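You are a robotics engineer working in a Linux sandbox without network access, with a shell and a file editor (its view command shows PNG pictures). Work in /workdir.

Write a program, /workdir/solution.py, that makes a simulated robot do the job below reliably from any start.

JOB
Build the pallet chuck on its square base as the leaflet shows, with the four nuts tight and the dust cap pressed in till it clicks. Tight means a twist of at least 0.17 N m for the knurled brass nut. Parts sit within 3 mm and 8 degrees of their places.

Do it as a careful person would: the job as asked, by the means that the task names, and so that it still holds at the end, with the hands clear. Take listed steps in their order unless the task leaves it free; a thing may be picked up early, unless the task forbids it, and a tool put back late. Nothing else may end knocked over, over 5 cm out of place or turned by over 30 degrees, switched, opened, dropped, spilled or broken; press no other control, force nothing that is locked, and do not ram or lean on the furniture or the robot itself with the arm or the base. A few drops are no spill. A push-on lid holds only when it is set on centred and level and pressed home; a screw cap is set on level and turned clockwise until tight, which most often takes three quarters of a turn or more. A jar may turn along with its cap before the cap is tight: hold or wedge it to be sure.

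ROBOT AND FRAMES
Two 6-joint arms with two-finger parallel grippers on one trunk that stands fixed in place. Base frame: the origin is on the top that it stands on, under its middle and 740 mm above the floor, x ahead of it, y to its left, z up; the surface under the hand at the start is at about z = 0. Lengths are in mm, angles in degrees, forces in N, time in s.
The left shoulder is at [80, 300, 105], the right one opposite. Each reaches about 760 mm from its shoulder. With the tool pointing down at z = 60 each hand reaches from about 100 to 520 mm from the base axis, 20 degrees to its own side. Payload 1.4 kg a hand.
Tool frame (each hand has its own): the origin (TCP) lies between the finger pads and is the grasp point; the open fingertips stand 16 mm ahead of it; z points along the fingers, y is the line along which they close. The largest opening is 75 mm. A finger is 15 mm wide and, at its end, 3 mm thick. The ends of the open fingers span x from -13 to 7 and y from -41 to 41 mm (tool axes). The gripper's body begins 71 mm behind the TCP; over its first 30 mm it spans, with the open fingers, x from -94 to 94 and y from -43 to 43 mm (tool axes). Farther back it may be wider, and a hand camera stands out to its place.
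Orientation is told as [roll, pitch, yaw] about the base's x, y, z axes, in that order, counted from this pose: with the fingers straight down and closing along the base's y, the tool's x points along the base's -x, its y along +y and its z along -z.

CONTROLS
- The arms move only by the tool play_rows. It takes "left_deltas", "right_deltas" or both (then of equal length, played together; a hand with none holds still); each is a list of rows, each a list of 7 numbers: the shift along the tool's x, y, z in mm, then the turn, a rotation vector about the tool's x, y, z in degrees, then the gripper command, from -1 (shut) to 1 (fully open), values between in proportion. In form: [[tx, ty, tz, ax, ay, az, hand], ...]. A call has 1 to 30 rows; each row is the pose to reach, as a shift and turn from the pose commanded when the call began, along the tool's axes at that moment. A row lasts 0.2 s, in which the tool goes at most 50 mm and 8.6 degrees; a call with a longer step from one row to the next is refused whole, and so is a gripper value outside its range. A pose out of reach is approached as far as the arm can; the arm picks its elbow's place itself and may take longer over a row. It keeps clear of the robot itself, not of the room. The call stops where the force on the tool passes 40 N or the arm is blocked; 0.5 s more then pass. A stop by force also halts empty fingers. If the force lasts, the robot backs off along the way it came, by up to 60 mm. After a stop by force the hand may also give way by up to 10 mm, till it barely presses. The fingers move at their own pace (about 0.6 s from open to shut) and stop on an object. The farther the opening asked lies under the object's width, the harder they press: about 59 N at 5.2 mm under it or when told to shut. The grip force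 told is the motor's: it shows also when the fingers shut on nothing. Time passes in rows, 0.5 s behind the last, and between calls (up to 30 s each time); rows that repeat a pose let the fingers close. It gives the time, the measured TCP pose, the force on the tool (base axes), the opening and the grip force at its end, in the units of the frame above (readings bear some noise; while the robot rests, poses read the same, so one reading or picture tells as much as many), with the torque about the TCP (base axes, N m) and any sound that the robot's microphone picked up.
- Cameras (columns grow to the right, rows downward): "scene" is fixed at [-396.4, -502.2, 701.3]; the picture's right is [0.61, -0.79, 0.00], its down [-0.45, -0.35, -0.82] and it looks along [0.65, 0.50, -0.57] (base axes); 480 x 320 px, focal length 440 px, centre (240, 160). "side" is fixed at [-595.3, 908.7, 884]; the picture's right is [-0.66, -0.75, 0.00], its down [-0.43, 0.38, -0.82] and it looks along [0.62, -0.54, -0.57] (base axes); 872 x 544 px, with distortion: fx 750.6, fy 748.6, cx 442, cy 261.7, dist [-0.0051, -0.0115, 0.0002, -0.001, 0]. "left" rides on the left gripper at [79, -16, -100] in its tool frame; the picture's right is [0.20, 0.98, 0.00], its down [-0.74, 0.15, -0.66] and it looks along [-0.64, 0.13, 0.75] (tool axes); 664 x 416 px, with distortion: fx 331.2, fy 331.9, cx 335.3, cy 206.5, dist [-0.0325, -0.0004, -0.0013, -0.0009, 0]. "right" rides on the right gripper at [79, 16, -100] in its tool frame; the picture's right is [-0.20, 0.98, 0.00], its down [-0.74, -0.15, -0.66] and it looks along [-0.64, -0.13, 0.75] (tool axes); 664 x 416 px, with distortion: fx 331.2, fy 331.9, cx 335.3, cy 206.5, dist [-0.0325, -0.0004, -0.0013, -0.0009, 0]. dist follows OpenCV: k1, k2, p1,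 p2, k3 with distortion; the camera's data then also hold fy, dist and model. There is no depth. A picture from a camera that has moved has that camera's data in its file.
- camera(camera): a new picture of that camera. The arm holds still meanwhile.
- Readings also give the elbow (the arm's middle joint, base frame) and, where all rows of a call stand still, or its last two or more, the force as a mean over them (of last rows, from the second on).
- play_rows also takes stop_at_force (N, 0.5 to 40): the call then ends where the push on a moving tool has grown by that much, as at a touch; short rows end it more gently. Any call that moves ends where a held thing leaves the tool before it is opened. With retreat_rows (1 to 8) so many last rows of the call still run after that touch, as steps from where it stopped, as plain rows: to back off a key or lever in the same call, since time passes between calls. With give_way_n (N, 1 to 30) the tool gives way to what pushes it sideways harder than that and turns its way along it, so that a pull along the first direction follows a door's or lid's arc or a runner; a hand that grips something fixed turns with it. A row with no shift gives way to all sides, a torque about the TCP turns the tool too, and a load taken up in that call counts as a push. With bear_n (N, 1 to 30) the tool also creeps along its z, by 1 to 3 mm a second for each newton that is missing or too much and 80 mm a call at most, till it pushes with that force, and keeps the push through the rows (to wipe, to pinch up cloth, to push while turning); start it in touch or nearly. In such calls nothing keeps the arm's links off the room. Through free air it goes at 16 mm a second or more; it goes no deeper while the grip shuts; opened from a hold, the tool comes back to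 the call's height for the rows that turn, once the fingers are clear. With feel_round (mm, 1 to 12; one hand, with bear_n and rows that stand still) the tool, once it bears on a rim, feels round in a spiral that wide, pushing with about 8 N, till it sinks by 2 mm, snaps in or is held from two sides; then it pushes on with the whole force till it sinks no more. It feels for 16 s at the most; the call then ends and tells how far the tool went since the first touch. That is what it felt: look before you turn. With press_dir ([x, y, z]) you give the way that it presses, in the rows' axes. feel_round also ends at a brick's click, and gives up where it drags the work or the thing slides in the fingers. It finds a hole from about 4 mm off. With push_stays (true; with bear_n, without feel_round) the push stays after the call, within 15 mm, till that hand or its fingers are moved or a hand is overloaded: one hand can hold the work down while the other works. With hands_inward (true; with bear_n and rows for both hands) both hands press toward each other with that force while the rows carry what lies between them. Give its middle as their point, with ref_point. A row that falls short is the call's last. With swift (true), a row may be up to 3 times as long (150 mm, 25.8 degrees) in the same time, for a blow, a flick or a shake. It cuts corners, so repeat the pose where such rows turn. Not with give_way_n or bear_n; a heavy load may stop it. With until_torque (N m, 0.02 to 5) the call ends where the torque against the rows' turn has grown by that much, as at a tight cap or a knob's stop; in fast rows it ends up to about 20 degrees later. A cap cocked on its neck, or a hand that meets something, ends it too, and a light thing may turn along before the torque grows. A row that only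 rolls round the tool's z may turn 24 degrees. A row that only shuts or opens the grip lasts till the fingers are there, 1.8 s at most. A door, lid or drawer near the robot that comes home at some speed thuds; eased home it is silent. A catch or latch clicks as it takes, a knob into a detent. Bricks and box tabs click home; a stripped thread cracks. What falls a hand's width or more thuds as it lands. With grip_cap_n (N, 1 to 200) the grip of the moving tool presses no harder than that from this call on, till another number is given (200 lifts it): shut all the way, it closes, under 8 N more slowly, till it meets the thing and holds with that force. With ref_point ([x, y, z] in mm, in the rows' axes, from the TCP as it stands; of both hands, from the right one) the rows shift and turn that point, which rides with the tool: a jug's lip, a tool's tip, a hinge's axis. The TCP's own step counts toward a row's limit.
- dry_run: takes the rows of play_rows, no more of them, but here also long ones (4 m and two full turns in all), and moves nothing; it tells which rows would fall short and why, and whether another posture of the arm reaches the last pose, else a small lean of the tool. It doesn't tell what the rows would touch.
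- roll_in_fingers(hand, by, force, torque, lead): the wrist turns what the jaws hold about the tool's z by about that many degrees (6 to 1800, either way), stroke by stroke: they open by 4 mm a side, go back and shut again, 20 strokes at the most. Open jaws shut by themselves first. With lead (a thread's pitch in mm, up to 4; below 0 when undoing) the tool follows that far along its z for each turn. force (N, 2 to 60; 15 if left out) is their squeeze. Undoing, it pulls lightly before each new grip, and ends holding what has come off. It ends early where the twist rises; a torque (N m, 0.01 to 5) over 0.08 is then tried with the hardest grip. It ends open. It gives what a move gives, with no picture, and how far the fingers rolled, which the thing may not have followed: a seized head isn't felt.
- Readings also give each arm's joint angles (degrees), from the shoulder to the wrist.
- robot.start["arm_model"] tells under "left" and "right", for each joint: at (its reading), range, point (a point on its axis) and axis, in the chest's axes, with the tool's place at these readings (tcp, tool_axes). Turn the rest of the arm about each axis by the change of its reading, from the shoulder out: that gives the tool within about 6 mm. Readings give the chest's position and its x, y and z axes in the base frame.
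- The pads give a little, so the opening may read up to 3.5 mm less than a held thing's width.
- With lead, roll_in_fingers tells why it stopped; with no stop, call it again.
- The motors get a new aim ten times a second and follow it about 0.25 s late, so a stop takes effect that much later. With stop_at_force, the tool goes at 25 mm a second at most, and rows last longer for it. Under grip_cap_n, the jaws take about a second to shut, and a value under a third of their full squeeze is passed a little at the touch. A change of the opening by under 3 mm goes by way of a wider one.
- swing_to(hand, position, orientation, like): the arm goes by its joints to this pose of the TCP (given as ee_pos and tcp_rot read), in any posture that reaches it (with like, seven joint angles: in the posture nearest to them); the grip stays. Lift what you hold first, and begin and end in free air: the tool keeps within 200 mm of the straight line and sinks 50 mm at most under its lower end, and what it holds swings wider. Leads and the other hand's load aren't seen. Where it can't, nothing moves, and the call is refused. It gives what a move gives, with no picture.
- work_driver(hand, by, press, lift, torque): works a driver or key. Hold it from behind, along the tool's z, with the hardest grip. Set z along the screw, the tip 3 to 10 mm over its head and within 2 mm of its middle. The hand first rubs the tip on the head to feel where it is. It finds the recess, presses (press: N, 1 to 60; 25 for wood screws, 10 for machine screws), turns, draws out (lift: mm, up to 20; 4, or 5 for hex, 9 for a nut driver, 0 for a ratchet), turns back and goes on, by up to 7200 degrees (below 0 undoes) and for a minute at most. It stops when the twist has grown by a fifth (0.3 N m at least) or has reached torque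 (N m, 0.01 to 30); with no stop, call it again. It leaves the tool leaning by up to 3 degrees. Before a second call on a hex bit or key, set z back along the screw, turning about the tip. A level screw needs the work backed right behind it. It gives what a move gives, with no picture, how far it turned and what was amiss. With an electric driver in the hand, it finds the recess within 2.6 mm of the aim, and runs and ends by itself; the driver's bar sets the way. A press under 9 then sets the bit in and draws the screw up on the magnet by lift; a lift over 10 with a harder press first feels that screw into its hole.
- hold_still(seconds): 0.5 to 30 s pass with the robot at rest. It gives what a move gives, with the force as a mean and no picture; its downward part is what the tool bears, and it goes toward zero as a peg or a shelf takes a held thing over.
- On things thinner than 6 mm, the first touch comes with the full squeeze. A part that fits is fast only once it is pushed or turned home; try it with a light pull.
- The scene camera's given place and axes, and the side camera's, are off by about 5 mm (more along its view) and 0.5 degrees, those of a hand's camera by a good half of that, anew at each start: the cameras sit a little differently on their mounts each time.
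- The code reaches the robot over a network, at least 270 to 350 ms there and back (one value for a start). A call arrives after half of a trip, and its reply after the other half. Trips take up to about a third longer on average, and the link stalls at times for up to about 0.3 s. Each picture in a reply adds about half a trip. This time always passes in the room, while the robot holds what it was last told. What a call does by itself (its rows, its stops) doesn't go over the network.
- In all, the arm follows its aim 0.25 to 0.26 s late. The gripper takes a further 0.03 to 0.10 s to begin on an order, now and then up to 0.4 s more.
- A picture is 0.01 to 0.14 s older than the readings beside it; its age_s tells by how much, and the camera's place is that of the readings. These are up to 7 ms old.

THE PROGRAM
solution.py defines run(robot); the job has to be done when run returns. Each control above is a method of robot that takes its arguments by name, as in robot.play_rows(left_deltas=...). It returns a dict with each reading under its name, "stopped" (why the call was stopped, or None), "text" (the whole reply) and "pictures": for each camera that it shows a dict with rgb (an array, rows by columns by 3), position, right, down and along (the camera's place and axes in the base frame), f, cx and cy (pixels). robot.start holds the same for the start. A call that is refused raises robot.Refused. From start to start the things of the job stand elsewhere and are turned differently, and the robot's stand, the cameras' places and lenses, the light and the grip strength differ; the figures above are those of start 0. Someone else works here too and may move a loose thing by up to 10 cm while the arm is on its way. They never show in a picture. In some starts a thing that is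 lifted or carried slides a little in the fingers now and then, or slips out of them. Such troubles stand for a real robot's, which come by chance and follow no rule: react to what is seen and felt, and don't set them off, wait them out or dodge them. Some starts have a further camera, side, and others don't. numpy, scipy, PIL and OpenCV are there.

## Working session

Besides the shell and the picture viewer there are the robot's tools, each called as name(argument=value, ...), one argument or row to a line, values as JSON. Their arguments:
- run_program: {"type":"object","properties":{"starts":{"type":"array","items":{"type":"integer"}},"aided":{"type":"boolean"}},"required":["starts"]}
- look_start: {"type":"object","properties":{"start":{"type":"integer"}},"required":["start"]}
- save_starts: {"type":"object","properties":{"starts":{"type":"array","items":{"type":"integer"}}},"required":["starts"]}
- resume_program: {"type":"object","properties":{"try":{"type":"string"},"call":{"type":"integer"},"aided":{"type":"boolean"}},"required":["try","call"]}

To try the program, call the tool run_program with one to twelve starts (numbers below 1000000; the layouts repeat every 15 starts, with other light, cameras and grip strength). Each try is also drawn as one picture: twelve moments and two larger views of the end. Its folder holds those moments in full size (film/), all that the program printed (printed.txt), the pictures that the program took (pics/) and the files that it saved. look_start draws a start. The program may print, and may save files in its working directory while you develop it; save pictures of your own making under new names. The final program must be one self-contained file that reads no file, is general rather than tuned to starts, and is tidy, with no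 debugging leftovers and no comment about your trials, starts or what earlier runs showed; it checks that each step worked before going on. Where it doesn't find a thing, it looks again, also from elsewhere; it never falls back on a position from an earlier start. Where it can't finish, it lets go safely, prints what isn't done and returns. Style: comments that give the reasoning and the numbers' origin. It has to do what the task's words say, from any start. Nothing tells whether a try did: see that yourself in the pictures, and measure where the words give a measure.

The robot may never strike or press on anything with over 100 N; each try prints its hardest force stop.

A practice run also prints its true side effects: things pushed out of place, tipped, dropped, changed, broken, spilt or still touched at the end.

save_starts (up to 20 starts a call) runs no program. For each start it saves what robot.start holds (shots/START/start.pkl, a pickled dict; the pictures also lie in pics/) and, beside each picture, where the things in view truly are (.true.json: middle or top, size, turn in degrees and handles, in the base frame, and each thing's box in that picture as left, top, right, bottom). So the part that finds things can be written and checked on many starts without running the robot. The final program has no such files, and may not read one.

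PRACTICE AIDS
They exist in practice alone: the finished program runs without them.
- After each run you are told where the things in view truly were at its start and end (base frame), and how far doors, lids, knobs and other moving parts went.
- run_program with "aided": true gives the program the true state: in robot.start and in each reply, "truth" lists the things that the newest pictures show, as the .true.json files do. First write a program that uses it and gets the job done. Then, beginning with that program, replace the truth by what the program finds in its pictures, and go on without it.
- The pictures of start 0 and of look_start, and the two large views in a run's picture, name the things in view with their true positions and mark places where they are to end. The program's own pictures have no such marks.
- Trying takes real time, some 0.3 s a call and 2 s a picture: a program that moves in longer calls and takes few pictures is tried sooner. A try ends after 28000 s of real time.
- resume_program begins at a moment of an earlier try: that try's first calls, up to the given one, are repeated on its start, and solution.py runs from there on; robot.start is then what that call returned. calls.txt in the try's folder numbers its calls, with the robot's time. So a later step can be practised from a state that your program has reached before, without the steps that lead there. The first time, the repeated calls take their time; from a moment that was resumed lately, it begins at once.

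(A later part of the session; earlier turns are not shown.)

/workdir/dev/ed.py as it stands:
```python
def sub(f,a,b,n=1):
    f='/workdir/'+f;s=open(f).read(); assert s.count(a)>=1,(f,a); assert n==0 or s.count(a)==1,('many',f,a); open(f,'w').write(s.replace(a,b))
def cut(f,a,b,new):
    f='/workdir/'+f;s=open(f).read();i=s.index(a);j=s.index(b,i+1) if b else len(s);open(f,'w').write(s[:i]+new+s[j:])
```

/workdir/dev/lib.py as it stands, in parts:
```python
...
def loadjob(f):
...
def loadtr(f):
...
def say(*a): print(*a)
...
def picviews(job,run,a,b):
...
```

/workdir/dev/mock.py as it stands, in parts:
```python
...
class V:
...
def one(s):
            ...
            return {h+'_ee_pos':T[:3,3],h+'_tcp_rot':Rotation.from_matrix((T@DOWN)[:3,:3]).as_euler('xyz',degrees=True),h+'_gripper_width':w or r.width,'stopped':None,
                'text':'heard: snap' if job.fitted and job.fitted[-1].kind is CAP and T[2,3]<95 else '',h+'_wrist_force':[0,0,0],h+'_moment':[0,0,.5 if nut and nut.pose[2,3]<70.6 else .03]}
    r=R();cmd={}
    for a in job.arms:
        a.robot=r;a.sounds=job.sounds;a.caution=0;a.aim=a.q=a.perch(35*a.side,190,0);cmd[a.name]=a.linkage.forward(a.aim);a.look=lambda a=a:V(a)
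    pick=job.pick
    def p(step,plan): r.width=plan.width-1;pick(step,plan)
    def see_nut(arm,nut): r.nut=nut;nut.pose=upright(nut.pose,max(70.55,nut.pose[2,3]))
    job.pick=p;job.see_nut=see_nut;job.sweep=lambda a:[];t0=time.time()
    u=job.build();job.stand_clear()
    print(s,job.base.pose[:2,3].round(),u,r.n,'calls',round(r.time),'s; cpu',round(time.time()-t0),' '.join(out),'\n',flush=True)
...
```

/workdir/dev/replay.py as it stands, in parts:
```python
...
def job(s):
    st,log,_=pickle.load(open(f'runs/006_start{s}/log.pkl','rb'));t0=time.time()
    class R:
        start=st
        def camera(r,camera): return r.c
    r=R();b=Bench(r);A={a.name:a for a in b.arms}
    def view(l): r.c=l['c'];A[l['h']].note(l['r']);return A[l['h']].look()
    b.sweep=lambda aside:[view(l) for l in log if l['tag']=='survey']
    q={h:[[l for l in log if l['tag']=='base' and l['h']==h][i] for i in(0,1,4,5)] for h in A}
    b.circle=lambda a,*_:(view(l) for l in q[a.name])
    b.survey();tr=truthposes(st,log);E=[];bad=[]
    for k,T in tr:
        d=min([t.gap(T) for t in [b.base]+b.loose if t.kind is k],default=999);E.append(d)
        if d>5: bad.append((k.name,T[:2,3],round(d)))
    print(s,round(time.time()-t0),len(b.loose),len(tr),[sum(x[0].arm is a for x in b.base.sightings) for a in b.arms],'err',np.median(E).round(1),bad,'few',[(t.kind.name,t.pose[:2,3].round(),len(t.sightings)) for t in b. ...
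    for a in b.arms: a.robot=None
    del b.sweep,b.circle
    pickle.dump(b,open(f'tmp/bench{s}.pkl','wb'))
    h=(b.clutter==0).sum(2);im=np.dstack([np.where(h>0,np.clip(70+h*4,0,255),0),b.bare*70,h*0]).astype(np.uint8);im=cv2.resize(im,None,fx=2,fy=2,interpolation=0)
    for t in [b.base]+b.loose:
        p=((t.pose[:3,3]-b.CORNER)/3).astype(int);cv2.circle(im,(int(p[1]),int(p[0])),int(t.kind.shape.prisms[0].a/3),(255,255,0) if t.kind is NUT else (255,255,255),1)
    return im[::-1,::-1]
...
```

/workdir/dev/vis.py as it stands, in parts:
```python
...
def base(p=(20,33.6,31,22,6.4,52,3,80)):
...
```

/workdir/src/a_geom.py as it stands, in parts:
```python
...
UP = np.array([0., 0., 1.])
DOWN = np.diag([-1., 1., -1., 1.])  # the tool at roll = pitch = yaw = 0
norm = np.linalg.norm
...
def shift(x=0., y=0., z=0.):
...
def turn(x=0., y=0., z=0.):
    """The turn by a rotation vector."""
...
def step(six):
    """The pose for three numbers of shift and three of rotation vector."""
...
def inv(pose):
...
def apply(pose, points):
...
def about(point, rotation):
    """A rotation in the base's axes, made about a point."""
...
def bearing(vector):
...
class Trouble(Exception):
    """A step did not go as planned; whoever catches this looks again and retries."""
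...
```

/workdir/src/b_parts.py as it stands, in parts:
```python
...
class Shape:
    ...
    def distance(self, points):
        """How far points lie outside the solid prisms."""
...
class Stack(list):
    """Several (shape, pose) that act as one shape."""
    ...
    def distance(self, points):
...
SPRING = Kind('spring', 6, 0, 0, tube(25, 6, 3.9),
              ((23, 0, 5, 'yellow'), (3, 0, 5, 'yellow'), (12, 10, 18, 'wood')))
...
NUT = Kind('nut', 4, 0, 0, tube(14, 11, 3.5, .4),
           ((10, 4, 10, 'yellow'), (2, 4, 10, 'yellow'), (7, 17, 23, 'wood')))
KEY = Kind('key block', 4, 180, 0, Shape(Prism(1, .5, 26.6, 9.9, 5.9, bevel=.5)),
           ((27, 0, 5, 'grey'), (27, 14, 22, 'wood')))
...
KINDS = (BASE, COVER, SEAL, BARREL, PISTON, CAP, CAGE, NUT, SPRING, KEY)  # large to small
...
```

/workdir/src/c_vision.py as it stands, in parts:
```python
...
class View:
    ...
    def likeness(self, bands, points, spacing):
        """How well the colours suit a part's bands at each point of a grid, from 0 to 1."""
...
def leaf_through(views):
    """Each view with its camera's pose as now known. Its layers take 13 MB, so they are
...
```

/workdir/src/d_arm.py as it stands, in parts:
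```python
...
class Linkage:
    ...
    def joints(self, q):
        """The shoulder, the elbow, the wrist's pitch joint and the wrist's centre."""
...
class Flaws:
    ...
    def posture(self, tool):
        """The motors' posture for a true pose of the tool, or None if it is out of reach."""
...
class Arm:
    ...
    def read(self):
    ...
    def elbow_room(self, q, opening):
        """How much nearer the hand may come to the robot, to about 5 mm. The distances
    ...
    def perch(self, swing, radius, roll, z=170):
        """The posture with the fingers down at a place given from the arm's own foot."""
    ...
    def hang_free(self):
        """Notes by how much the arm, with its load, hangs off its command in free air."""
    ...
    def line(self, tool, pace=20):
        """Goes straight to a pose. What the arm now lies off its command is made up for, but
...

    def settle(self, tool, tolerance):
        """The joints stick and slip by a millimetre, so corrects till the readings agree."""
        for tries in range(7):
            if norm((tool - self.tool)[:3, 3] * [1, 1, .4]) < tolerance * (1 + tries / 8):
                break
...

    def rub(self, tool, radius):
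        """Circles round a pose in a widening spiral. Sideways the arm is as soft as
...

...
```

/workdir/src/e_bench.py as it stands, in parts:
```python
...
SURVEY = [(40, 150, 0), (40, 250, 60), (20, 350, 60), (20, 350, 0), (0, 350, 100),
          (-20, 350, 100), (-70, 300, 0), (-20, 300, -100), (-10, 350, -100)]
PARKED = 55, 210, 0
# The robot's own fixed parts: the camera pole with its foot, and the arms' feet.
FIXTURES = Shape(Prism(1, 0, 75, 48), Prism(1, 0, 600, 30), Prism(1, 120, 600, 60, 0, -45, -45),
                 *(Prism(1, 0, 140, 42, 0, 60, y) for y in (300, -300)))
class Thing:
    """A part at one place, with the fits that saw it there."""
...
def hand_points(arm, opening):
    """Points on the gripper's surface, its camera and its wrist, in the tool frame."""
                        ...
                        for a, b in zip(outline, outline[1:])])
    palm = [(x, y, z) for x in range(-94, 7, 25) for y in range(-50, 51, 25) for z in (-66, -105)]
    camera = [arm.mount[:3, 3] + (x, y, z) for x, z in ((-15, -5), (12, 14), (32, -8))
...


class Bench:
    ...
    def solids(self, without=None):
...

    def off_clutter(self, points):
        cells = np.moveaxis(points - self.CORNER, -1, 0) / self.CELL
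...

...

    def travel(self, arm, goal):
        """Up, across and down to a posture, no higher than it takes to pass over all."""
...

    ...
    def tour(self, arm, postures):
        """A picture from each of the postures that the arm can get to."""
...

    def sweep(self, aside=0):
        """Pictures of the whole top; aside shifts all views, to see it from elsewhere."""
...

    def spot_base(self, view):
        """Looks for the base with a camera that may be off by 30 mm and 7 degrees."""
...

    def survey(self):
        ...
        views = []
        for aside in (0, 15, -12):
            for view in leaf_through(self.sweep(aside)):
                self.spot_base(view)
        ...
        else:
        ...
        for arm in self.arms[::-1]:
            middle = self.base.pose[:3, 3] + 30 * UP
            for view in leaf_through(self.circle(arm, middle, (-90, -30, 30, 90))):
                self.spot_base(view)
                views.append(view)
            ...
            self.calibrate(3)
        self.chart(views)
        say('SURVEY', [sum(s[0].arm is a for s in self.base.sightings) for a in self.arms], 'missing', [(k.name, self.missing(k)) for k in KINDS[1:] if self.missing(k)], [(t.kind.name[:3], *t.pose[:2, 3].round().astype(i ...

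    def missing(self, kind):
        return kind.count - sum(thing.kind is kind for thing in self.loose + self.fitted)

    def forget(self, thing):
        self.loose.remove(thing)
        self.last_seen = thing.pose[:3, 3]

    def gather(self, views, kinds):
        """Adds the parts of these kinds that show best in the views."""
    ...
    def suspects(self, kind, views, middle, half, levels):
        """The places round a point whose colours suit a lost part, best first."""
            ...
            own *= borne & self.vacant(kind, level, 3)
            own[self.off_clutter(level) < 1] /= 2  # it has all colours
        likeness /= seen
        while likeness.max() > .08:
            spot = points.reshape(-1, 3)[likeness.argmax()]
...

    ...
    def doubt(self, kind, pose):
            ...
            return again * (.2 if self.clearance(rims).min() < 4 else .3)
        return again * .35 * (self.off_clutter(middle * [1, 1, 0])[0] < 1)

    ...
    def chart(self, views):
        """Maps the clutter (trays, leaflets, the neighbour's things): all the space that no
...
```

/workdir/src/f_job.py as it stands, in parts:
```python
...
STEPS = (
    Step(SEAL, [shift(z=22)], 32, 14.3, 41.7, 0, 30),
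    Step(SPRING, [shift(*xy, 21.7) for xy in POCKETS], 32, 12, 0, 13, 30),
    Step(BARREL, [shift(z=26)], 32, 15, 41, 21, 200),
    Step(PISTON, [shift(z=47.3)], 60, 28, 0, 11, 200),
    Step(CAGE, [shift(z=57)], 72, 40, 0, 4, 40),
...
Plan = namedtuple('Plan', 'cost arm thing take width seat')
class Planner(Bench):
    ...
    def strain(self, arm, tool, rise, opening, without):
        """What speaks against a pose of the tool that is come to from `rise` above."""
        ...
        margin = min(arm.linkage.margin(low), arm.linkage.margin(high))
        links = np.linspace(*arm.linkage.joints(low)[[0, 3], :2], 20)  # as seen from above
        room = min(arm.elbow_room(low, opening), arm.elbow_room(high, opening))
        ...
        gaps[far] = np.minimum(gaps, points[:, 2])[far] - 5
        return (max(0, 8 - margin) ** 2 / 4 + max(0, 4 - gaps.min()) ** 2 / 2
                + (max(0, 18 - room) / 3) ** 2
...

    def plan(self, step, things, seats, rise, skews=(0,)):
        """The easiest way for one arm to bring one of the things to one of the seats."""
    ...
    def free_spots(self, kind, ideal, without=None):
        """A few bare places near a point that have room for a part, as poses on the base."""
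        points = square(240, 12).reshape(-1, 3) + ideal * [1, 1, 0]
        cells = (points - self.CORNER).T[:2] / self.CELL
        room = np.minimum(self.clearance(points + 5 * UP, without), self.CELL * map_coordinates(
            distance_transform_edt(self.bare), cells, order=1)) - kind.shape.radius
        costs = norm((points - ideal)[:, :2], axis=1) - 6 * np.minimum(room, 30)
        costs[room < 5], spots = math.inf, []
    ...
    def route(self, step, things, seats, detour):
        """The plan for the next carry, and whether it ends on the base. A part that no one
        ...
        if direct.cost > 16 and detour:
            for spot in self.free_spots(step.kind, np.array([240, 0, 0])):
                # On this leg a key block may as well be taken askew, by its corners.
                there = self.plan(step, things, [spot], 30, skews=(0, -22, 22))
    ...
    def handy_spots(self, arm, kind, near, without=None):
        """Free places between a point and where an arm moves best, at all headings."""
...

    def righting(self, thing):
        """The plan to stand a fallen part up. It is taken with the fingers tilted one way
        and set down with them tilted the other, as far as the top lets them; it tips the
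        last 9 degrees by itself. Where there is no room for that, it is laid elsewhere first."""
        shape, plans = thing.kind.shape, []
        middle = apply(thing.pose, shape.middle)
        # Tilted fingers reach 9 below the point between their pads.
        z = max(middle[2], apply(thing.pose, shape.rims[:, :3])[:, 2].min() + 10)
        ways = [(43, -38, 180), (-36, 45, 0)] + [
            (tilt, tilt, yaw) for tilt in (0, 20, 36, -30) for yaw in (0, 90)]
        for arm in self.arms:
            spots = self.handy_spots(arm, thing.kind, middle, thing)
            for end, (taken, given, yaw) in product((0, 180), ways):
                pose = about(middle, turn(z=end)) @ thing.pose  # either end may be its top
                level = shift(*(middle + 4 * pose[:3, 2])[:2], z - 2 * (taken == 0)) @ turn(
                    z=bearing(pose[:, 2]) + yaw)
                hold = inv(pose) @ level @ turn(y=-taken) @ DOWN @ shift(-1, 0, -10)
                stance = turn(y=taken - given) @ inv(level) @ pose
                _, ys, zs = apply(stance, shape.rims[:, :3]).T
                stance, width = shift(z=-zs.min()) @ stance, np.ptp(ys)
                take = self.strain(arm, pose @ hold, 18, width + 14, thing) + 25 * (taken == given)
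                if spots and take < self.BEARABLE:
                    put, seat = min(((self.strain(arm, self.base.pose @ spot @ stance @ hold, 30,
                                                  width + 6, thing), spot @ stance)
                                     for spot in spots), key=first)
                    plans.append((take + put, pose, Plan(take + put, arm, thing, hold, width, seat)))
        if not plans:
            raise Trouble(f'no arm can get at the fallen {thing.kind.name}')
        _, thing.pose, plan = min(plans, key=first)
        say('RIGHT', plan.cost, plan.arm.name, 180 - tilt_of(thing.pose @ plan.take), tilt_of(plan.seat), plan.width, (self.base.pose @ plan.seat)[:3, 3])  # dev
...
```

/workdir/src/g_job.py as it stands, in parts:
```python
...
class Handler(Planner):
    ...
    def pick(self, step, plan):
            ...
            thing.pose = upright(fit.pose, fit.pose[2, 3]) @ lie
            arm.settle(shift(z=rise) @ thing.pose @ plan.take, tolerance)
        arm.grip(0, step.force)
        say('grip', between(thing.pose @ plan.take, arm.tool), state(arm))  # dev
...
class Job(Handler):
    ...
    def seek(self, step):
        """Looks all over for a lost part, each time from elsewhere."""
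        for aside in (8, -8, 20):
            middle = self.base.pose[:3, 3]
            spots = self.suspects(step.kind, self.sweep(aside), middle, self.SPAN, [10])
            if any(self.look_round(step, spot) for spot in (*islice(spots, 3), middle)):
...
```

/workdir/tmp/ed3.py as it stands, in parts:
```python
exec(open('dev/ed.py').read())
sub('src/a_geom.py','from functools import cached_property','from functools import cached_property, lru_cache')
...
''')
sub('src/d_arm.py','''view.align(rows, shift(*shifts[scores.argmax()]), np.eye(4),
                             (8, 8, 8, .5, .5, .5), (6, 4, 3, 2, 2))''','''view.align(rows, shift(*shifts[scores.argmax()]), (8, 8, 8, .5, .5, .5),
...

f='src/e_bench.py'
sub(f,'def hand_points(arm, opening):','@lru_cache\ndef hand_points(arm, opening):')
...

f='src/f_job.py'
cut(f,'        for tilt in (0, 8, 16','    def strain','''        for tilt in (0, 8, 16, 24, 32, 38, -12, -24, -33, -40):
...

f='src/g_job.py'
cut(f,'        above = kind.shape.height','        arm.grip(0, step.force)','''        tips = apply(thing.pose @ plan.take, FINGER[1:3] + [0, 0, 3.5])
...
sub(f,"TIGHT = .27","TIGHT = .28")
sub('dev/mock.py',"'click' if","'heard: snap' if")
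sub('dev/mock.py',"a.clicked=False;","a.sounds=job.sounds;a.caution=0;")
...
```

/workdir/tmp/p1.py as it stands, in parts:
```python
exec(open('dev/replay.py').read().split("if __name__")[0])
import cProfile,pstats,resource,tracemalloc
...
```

View /workdir/tmp/m.png

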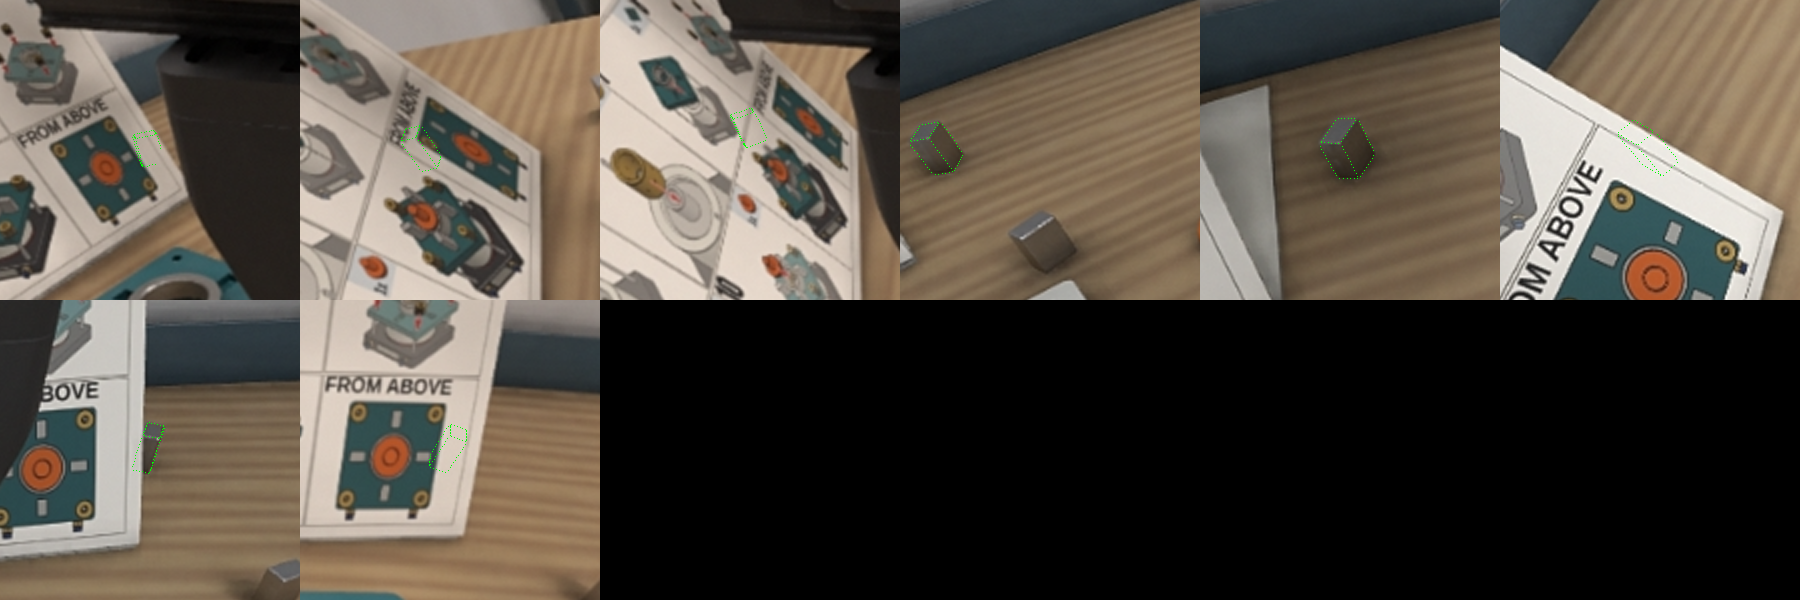

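```bash
cd /workdir && export OMP_NUM_THREADS=1 OPENBLAS_NUM_THREADS=1; python - <<'E'
exec(open('dev/ed.py').read())
f='src/e_bench.py'
sub(f,"PARKED = 55, 210, 0\n","ASIDES = (0, 0), (-14, 60), (10, 30)  # added to swing and radius, to see it all from elsewhere\nPARKED = 55, 210, 0\n")
cut(f,'    def sweep(self','    def spot_base','''    def sweep(self, aside, farther):
        """Pictures of the whole top."""
        return [view for arm in self.arms for view in self.tour(arm, [
            arm.perch((swing + aside) * arm.side, radius + farther, roll * arm.side)
            for swing, radius, roll in SURVEY])]

''')
sub(f,'''        for aside in (0, 15, -12):
            for view in leaf_through(self.sweep(aside)):''','''        for aside in ASIDES:
            for view in leaf_through(self.sweep(*aside)):''')
sub(f,'''        self.chart(views)
        say(''','''        self.chart(views)
        for aside in ASIDES[1:]:
            missing = [kind for kind in KINDS[1:] if self.missing(kind)]
            if missing:
                say('AGAIN', [kind.name for kind in missing])  # dev
                views += self.sweep(*aside)
                self.gather(views, missing)
                self.chart(views)
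        say(''')
cut(f,'    def off_clutter(self','    def travel(self','''    def look_up(self, grid, points):
        cells = np.moveaxis(points - self.CORNER, -1, 0) / self.CELL
        return map_coordinates(grid, cells[:grid.ndim], order=1, mode='nearest')

    def bareness(self, points):
        """How far the bare top reaches round each point."""
        return self.look_up(self.CELL * distance_transform_edt(self.bare), points)

    def clearance(self, points, without=None):
        """How far each point is from all that stands on the top."""
        gaps = Stack([(FIXTURES, np.eye(4)), *self.solids(without)]).distance(points)
        if self.clutter is None:
            return gaps
        return np.minimum(gaps, self.look_up(self.clutter, points))

''')
sub(f,'''            own[self.off_clutter(level) < 1] /= 2  # it has all colours
        likeness /= seen
''','''        likeness /= seen * np.where(self.bareness(points[0]) < 7, 3, 1)  # clutter has all colours
''')
sub(f,"(self.off_clutter(middle * [1, 1, 0])[0] < 1)","(self.bareness(middle)[0] < 4)")
sub(f,"while likeness.max() > .08:","while likeness.max() > .06:")
sub(f,"palm = [(x, y, z) for x in range(-94, 7, 25) for y in range(-50, 51, 25) for z in (-66, -105)]",
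"palm = [(x, y, z) for x in range(-94, 7, 14) for y in range(-49, 50, 14)\n            for z in (-66, -85, -105) if z == -66 or x == -94 or abs(y) == 49]")
f='src/f_job.py'
sub(f,'''        cells = (points - self.CORNER).T[:2] / self.CELL
        room = np.minimum(self.clearance(points + 5 * UP, without), self.CELL * map_coordinates(
            distance_transform_edt(self.bare), cells, order=1)) - kind.shape.radius
''','''        room = np.minimum(self.clearance(points + 5 * UP, without), self.bareness(points))
        room -= kind.shape.radius
''')
cut(f,"        links = np.linspace(","        return (max(0, 8 - margin)",'''        joints = arm.linkage.joints(low)
        links = np.linspace(*joints[[0, 3], :2], 20)  # as seen from above
        room = min(arm.elbow_room(low, opening), arm.elbow_room(high, opening))
        body = hand_points(arm, opening)
        points = np.vstack([apply(tool, body), joints[2:]])
        gaps = self.clearance(points, without)
        # Away from the fingertips, the top itself is in the way too; the wrist's joints are fat.
        girth = np.r_[5 * (body[:, 2] < -15) + 3 * (body[:, 2] < -60), 55, 55]
        gaps = np.where(girth, np.minimum(gaps, points[:, 2]) - girth, gaps)
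''')
cut(f,"    def righting(self","        if not plans:",'''    def righting(self, thing):
        """The plan to stand a fallen part up. It is taken with the fingers tilted one way
        and set down with them tilted the other, as far as the top lets them; it tips the
        last 9 degrees by itself. If there is no room for that, it is laid where there is."""
        shape, plans = thing.kind.shape, []
        middle = apply(thing.pose, shape.middle)
        # Tilted fingers reach 9 below the point between their pads.
        z = max(middle[2], apply(thing.pose, shape.rims[:, :3])[:, 2].min() + 10)
        ways = [(-36, 45, 0), (43, -38, 180)] + [
            (tilt, tilt, yaw) for tilt in (0, 20, 36, -30) for yaw in (0, 90)]
        for arm, end in product(self.arms, (0, 180)):  # either end may be its top
            spots = self.handy_spots(arm, thing.kind, middle, thing)
            pose, holds = about(middle, turn(z=end)) @ thing.pose, []
            for taken, given, yaw in ways:
                level = shift(*(middle + 4 * pose[:3, 2])[:2], z - 2 * (taken == 0)) @ turn(
                    z=bearing(pose[:, 2]) + yaw)
                holds.append(inv(pose) @ level @ turn(y=-taken) @ DOWN @ shift(-1, 0, -10))
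                stance = turn(y=taken - given) @ inv(level) @ pose
                _, ys, zs = apply(stance, shape.rims[:, :3]).T
                stance, width = shift(z=-zs.min()) @ stance, np.ptp(ys)
                cost = self.strain(arm, pose @ holds[-1], 18, width + 14, thing)
                for spot in spots * (cost < self.BEARABLE):
                    there = self.base.pose @ spot @ stance
                    put = self.strain(arm, there @ holds[-1], 30, width + 6, thing)
                    if taken == given and put < self.BEARABLE:
                        put += 15 + self.strain(arm, there @ holds[0], 18, 40, thing)
                    plans.append((cost + put, pose,
                                  Plan(cost + put, arm, thing, holds[-1], width, spot @ stance)))
''')
sub(f,"for spot in spots * (cost < self.BEARABLE):","for spot in spots if cost < self.BEARABLE else []:")
f='src/g_job.py'
sub(f,'''        for aside in (8, -8, 20):
            middle = self.base.pose[:3, 3]
            spots = self.suspects(step.kind, self.sweep(aside), middle, self.SPAN, [10])''','''        middle = self.base.pose[:3, 3]
        for aside in ASIDES:
            spots = self.suspects(step.kind, self.sweep(*aside), middle, self.SPAN, (10, 24))''')
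sub(f,'''            arm.settle(shift(z=rise) @ thing.pose @ plan.take, tolerance)
''','''            if arm.settle(shift(z=rise) @ thing.pose @ plan.take, tolerance, rise > 0) > 5:
                raise Trouble(f'the hand does not get to the {kind.name}')
''')
cut('src/d_arm.py','    def settle(self','    def rub(self','''    def settle(self, tool, tolerance, free=False):
        """The joints stick and slip by a millimetre, so corrects till the readings agree.
        Returns the miss that is left. free: the pose lies in free air."""
        for tries in range(8):
            miss = norm((tool - self.tool)[:3, 3] * [1, 1, .4])
            if miss < tolerance * (1 + tries / 8) or tries == 7:
                return miss
            if free and tries == 2:
                self.hang_free()
            self.line(tool)

''')
sub('dev/replay.py','lambda aside:','lambda *aside:');sub('dev/mock.py','job.sweep=lambda a:','job.sweep=lambda *a:')
E
cat > tmp/t1.py <<'E'
exec(open('dev/lib.py').read())
job=loadjob('runs/019_start19/state_54.pkl');V=picviews(job,'019_start19',0,54);T=shift(621,-305,0)@turn(z=-30);ims=[]
t0=time.time();print(list(islice(job.suspects(KEY,V[:18],job.base.pose[:3,3],600,[10,24]),6)),time.time()-t0)
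for k in (KEY,NUT,SPRING):
  for t in [t for t in job.loose if t.kind is k]:
    job.loose.remove(t);print(k.name,t.pose[:2,3],[round(norm(s[:2]-t.pose[:2,3])) for s in islice(job.suspects(k,V[:18],job.base.pose[:3,3],600,[10,24]),4)]);job.loose.append(t)
t=Thing(KEY,T);job.loose=[t];job.fitted=[Thing(s.kind,p) for s in STEPS[:7] for p in s.seats]
for seat in STEPS[7].seats: job.route(STEPS[7],[t],[seat],True)
job=loadjob('runs/019_start18/state_96.pkl' if os.path.exists('runs/019_start18/state_96.pkl') else sorted(glob.glob('runs/019_start18/state_9*.pkl'))[0])
v,it,m=loadtr(sorted(glob.glob('runs/019_start18/tr/0105*'))[0]);t=Thing(SPRING,it[0][1]);job.loose.append(t);t0=time.time()
p=job.righting(t);t.pose=job.base.pose@p.seat;job.righting(t);print(time.time()-t0)
E
python tmp/t1.py
```

```text
[array([358.67, 555.43,  24.  ]), array([205.67, 333.43,  10.  ]), array([ -49.33, -242.57,   24.  ]), array([-52.33, 156.43,  24.  ]), array([ 202.67, -254.57,   10.  ]), array([241.67, 474.43,  24.  ])] 1.4534733295440674
key block [ 216.99 -250.97] [8, 819, 585, 266]
key block [ 293.21 -154.12] [3, 713, 495, 354]
key block [ 474.86 -326.41] [7, 889, 713, 531]
nut [ 234.77 -304.51] [3, 209, 802, 828]
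nut [ 263.13 -430.66] [2, 336, 927, 948]
nut [242.04  68.09] [3, 164, 431, 466]
nut [233.38 -81.83] [3, 18, 581, 612]
spring [203.69  28.4 ] [1, 476, 104, 133]
spring [188.07 152.36] [2, 360, 57, 257]
spring [230.38 117.52] [384, 12, 216, 7]
spring [456.49 303.43] [2, 250, 281, 456]
spring [455.35 126.64] [1, 402, 217, 310]
spring [318.12 318.48] [4, 178, 208, 424]
PLAN key block 65.43598768567162 65.43598768567162 True right [ 621. -305.] 32.99999999999997 20
PLAN key block 98.91039012344103 110.96762117589469 False right [ 621. -305.] 32.0 20
PLAN key block 98.70943408756997 110.72025010173778 False right [ 621. -305.] 32.0 20
PLAN key block 100.50122039528289 111.12948213913273 False right [ 621. -305.] 32.0 20
RIGHT 16.12121596558056 left 20.00000000000003 92.00429951688137 11.999072131832992 [268.18 208.55   6.87]
RIGHT 0.8867452065644199 left 36.00000000000003 11.004299516881485 11.999072131832992 [274.8  206.28   1.15]
5.668213605880737
```

```bash
cd /workdir && export OMP_NUM_THREADS=1 OPENBLAS_NUM_THREADS=1; cat > tmp/t1.py <<'E'
exec(open('dev/lib.py').read())
job=loadjob('runs/019_start19/state_54.pkl');V=picviews(job,'019_start19',0,54);T=shift(621,-305,0)@turn(z=-30);ims=[]
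t=Thing(KEY,T);job.loose.append(t);job.chart(V)
h=(job.clutter==0).sum(2);print((h*6)[108:145:2,75:105:2])
job.loose=[t];job.fitted=[Thing(s.kind,p) for s in STEPS[:7] for p in s.seats]
for seat in STEPS[7].seats:
    p,_=job.route(STEPS[7],[t],[seat],True);body=hand_points(p.arm,p.width+14);P=apply(T@p.take,body);g=job.clearance(P,t);i=np.argsort(g)[:1];print(np.c_[body[i],P[i],g[i]].round(),p.arm.flaws.posture(T@p.take))
E
python tmp/t1.py
```

```text
[[  0   0   0   0   0   0   0   0   0   0   0   0   0   0   0]
 [  0   0   0   0   0   0   0   0   0   0   0   0   0   0   0]
 [  0   0   0   0   0   0   0   0   0   0   0   0   0   0   0]
 [  0   0   0   0   0   0   0   0   0   0  18  30  42  48  48]
 [  0   0   0   0   0   0   0   0   0   0  36  54  60  72  72]
 [  0   0   0   0   0   0   0   0   0   0  60  72  84  96  96]
 [  0   0   0   0   0   0   0   0   0   0   0 108 108 120 120]
 [  0   0   0   0   0   0   0   0   0   0   0 132 132 144 144]
 [  0   0   0   0   0   0   0   0   0   0   0 156 156 162 162]
 [  0   0   0   0   0   0   0   0   0   0   0 174 174 186 186]
 [  0   0   0   0   0   0   0   0   0   0   0 198 198 210 210]
 [  0   0   0   0   0   0   0   0   0   0   0 222 222 234 234]
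 [  0   0   0   0   0   0   0   0   0   0   0 246 246 258 258]
 [  0   0   0   0   0   0   0   0   0   0   0 270 270 276 276]
 [  0   0   0   0   0   0   0   0   0   0   0 288 288 300 300]
 [  0   0   0   0   0   0   0   0   0   0   0 300 300 300 300]
 [  0   0   0   0   0   0   0   0   0   0   0 300 300 300 300]
 [  0   0   0   0   0   0   0   0   0   0   0 300 300 300 300]
 [  0   0   0   0   0   0   0   0   0   0   0 300 300 300 300]]
PLAN key block 65.43598768567162 65.43598768567162 True right [ 621. -305.] 32.99999999999997 20
[[ 114.   -6. -107.  630. -277.  180.   13.]] [ -14.59   61.8   -44.53  -25.25   33.31 -113.22]
PLAN key block 84.92815034443129 84.92815034443129 True right [ 621. -305.] 38.0 12
[[   9.   36.  -55.  596. -249.   66.    0.]] [  2.83  47.19 -24.74 -53.91 -18.26 -32.02]
PLAN key block 84.68077927027437 84.68077927027437 True right [ 621. -305.] 38.0 12
[[   9.   36.  -55.  596. -249.   66.    0.]] [  2.83  47.19 -24.74 -53.91 -18.26 -32.02]
PLAN key block 85.09001130766933 85.09001130766933 True right [ 621. -305.] 38.0 12
[[   9.   36.  -55.  596. -249.   66.    0.]] [  2.83  47.19 -24.74 -53.91 -18.26 -32.02]
```

```bash
cd /workdir && export OMP_NUM_THREADS=1 OPENBLAS_NUM_THREADS=1; python - <<'E'
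exec(open('dev/ed.py').read())
sub('src/f_job.py','''            for spot in self.free_spots(step.kind, np.array([240, 0, 0])):
''','''            spots = self.free_spots(step.kind, np.array([240, 0, 0]))
            for spot in [spot @ turn(z=yaw) for spot in spots
                         for yaw in range(0, step.kind.period or 1, 45)][:16]:
''')
E
time python tmp/t1.py | tail -8
```

```text
PLAN key block 26.919002652005407 65.43598768567162 False right [ 621. -305.] 32.99999999999997 20
[[ 114.   -6. -107.  630. -277.  180.   13.]] [ -14.59   61.8   -44.53  -25.25   33.31 -113.22]
PLAN key block 26.81356561539108 84.92815034443129 False right [ 621. -305.] 32.99999999999997 20
[[ 114.   -6. -107.  630. -277.  180.   13.]] [ -14.59   61.8   -44.53  -25.25   33.31 -113.22]
PLAN key block 27.29829775417671 84.68077927027437 False right [ 621. -305.] 32.99999999999997 20
[[ 114.   -6. -107.  630. -277.  180.   13.]] [ -14.59   61.8   -44.53  -25.25   33.31 -113.22]
PLAN key block 27.68216374177508 85.09001130766933 False right [ 621. -305.] 32.99999999999997 20
[[ 114.   -6. -107.  630. -277.  180.   13.]] [ -14.59   61.8   -44.53  -25.25   33.31 -113.22]
real	0m9.061s
user	0m8.943s
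sys	0m0.096s
```

```bash
cd /workdir && export OMP_NUM_THREADS=1 OPENBLAS_NUM_THREADS=1; python dev/mock.py 11 14 2>&1 | cut -c1-700; python dev/build.py limit=85; cp -r src src_020; free -m
```

```text
11 [ 373. -174.] [] 511 calls 946 s; cpu 27 seal:r10 ring:r1 ring:r1 ring:r2 ring:r2 ring:r4/16 ring:r6/12 rrel:r1 ston:r16 cage:l15/32 over:r1 nut:r1 nut:r1 nut:r6/24 nut:r8/24 Sr20 Sr21 Sr20 Sr20 Sr20 Sr21 Sr20 Sr20 Sr20 lock:r3/8 lock:r4/16 lock:r13 lock:r30(RELAY 113)/33@[ 146. -275.] lock:r1  cap:r2 

14 [347. -57.] [] 570 calls 1069 s; cpu 33 seal:l10/16 ring:r1 ring:r1 ring:r2 ring:l2/8 ring:r2/8 ring:r4/16 rrel:l4/16 ston:l18/16 cage:l7/16 over:r2/8 nut:r1 nut:r1/8 nut:r2/8 nut:r3/16 Sl17 Sr13 Sl9 Sr20 Sl17 Sr13 Sl9 Sr20 Sl17 lock:r1/8 lock:r3/8 lock:r9/24 lock:r38(RELAY 47)/40@[ 133. -347.] lock:r5/24  cap:r5/12 

2035 lines 104014 bytes
               total        used        free      shared  buff/cache   available
Mem:            3984         328        3387          13         510        3656
Swap:              0           0           0
```

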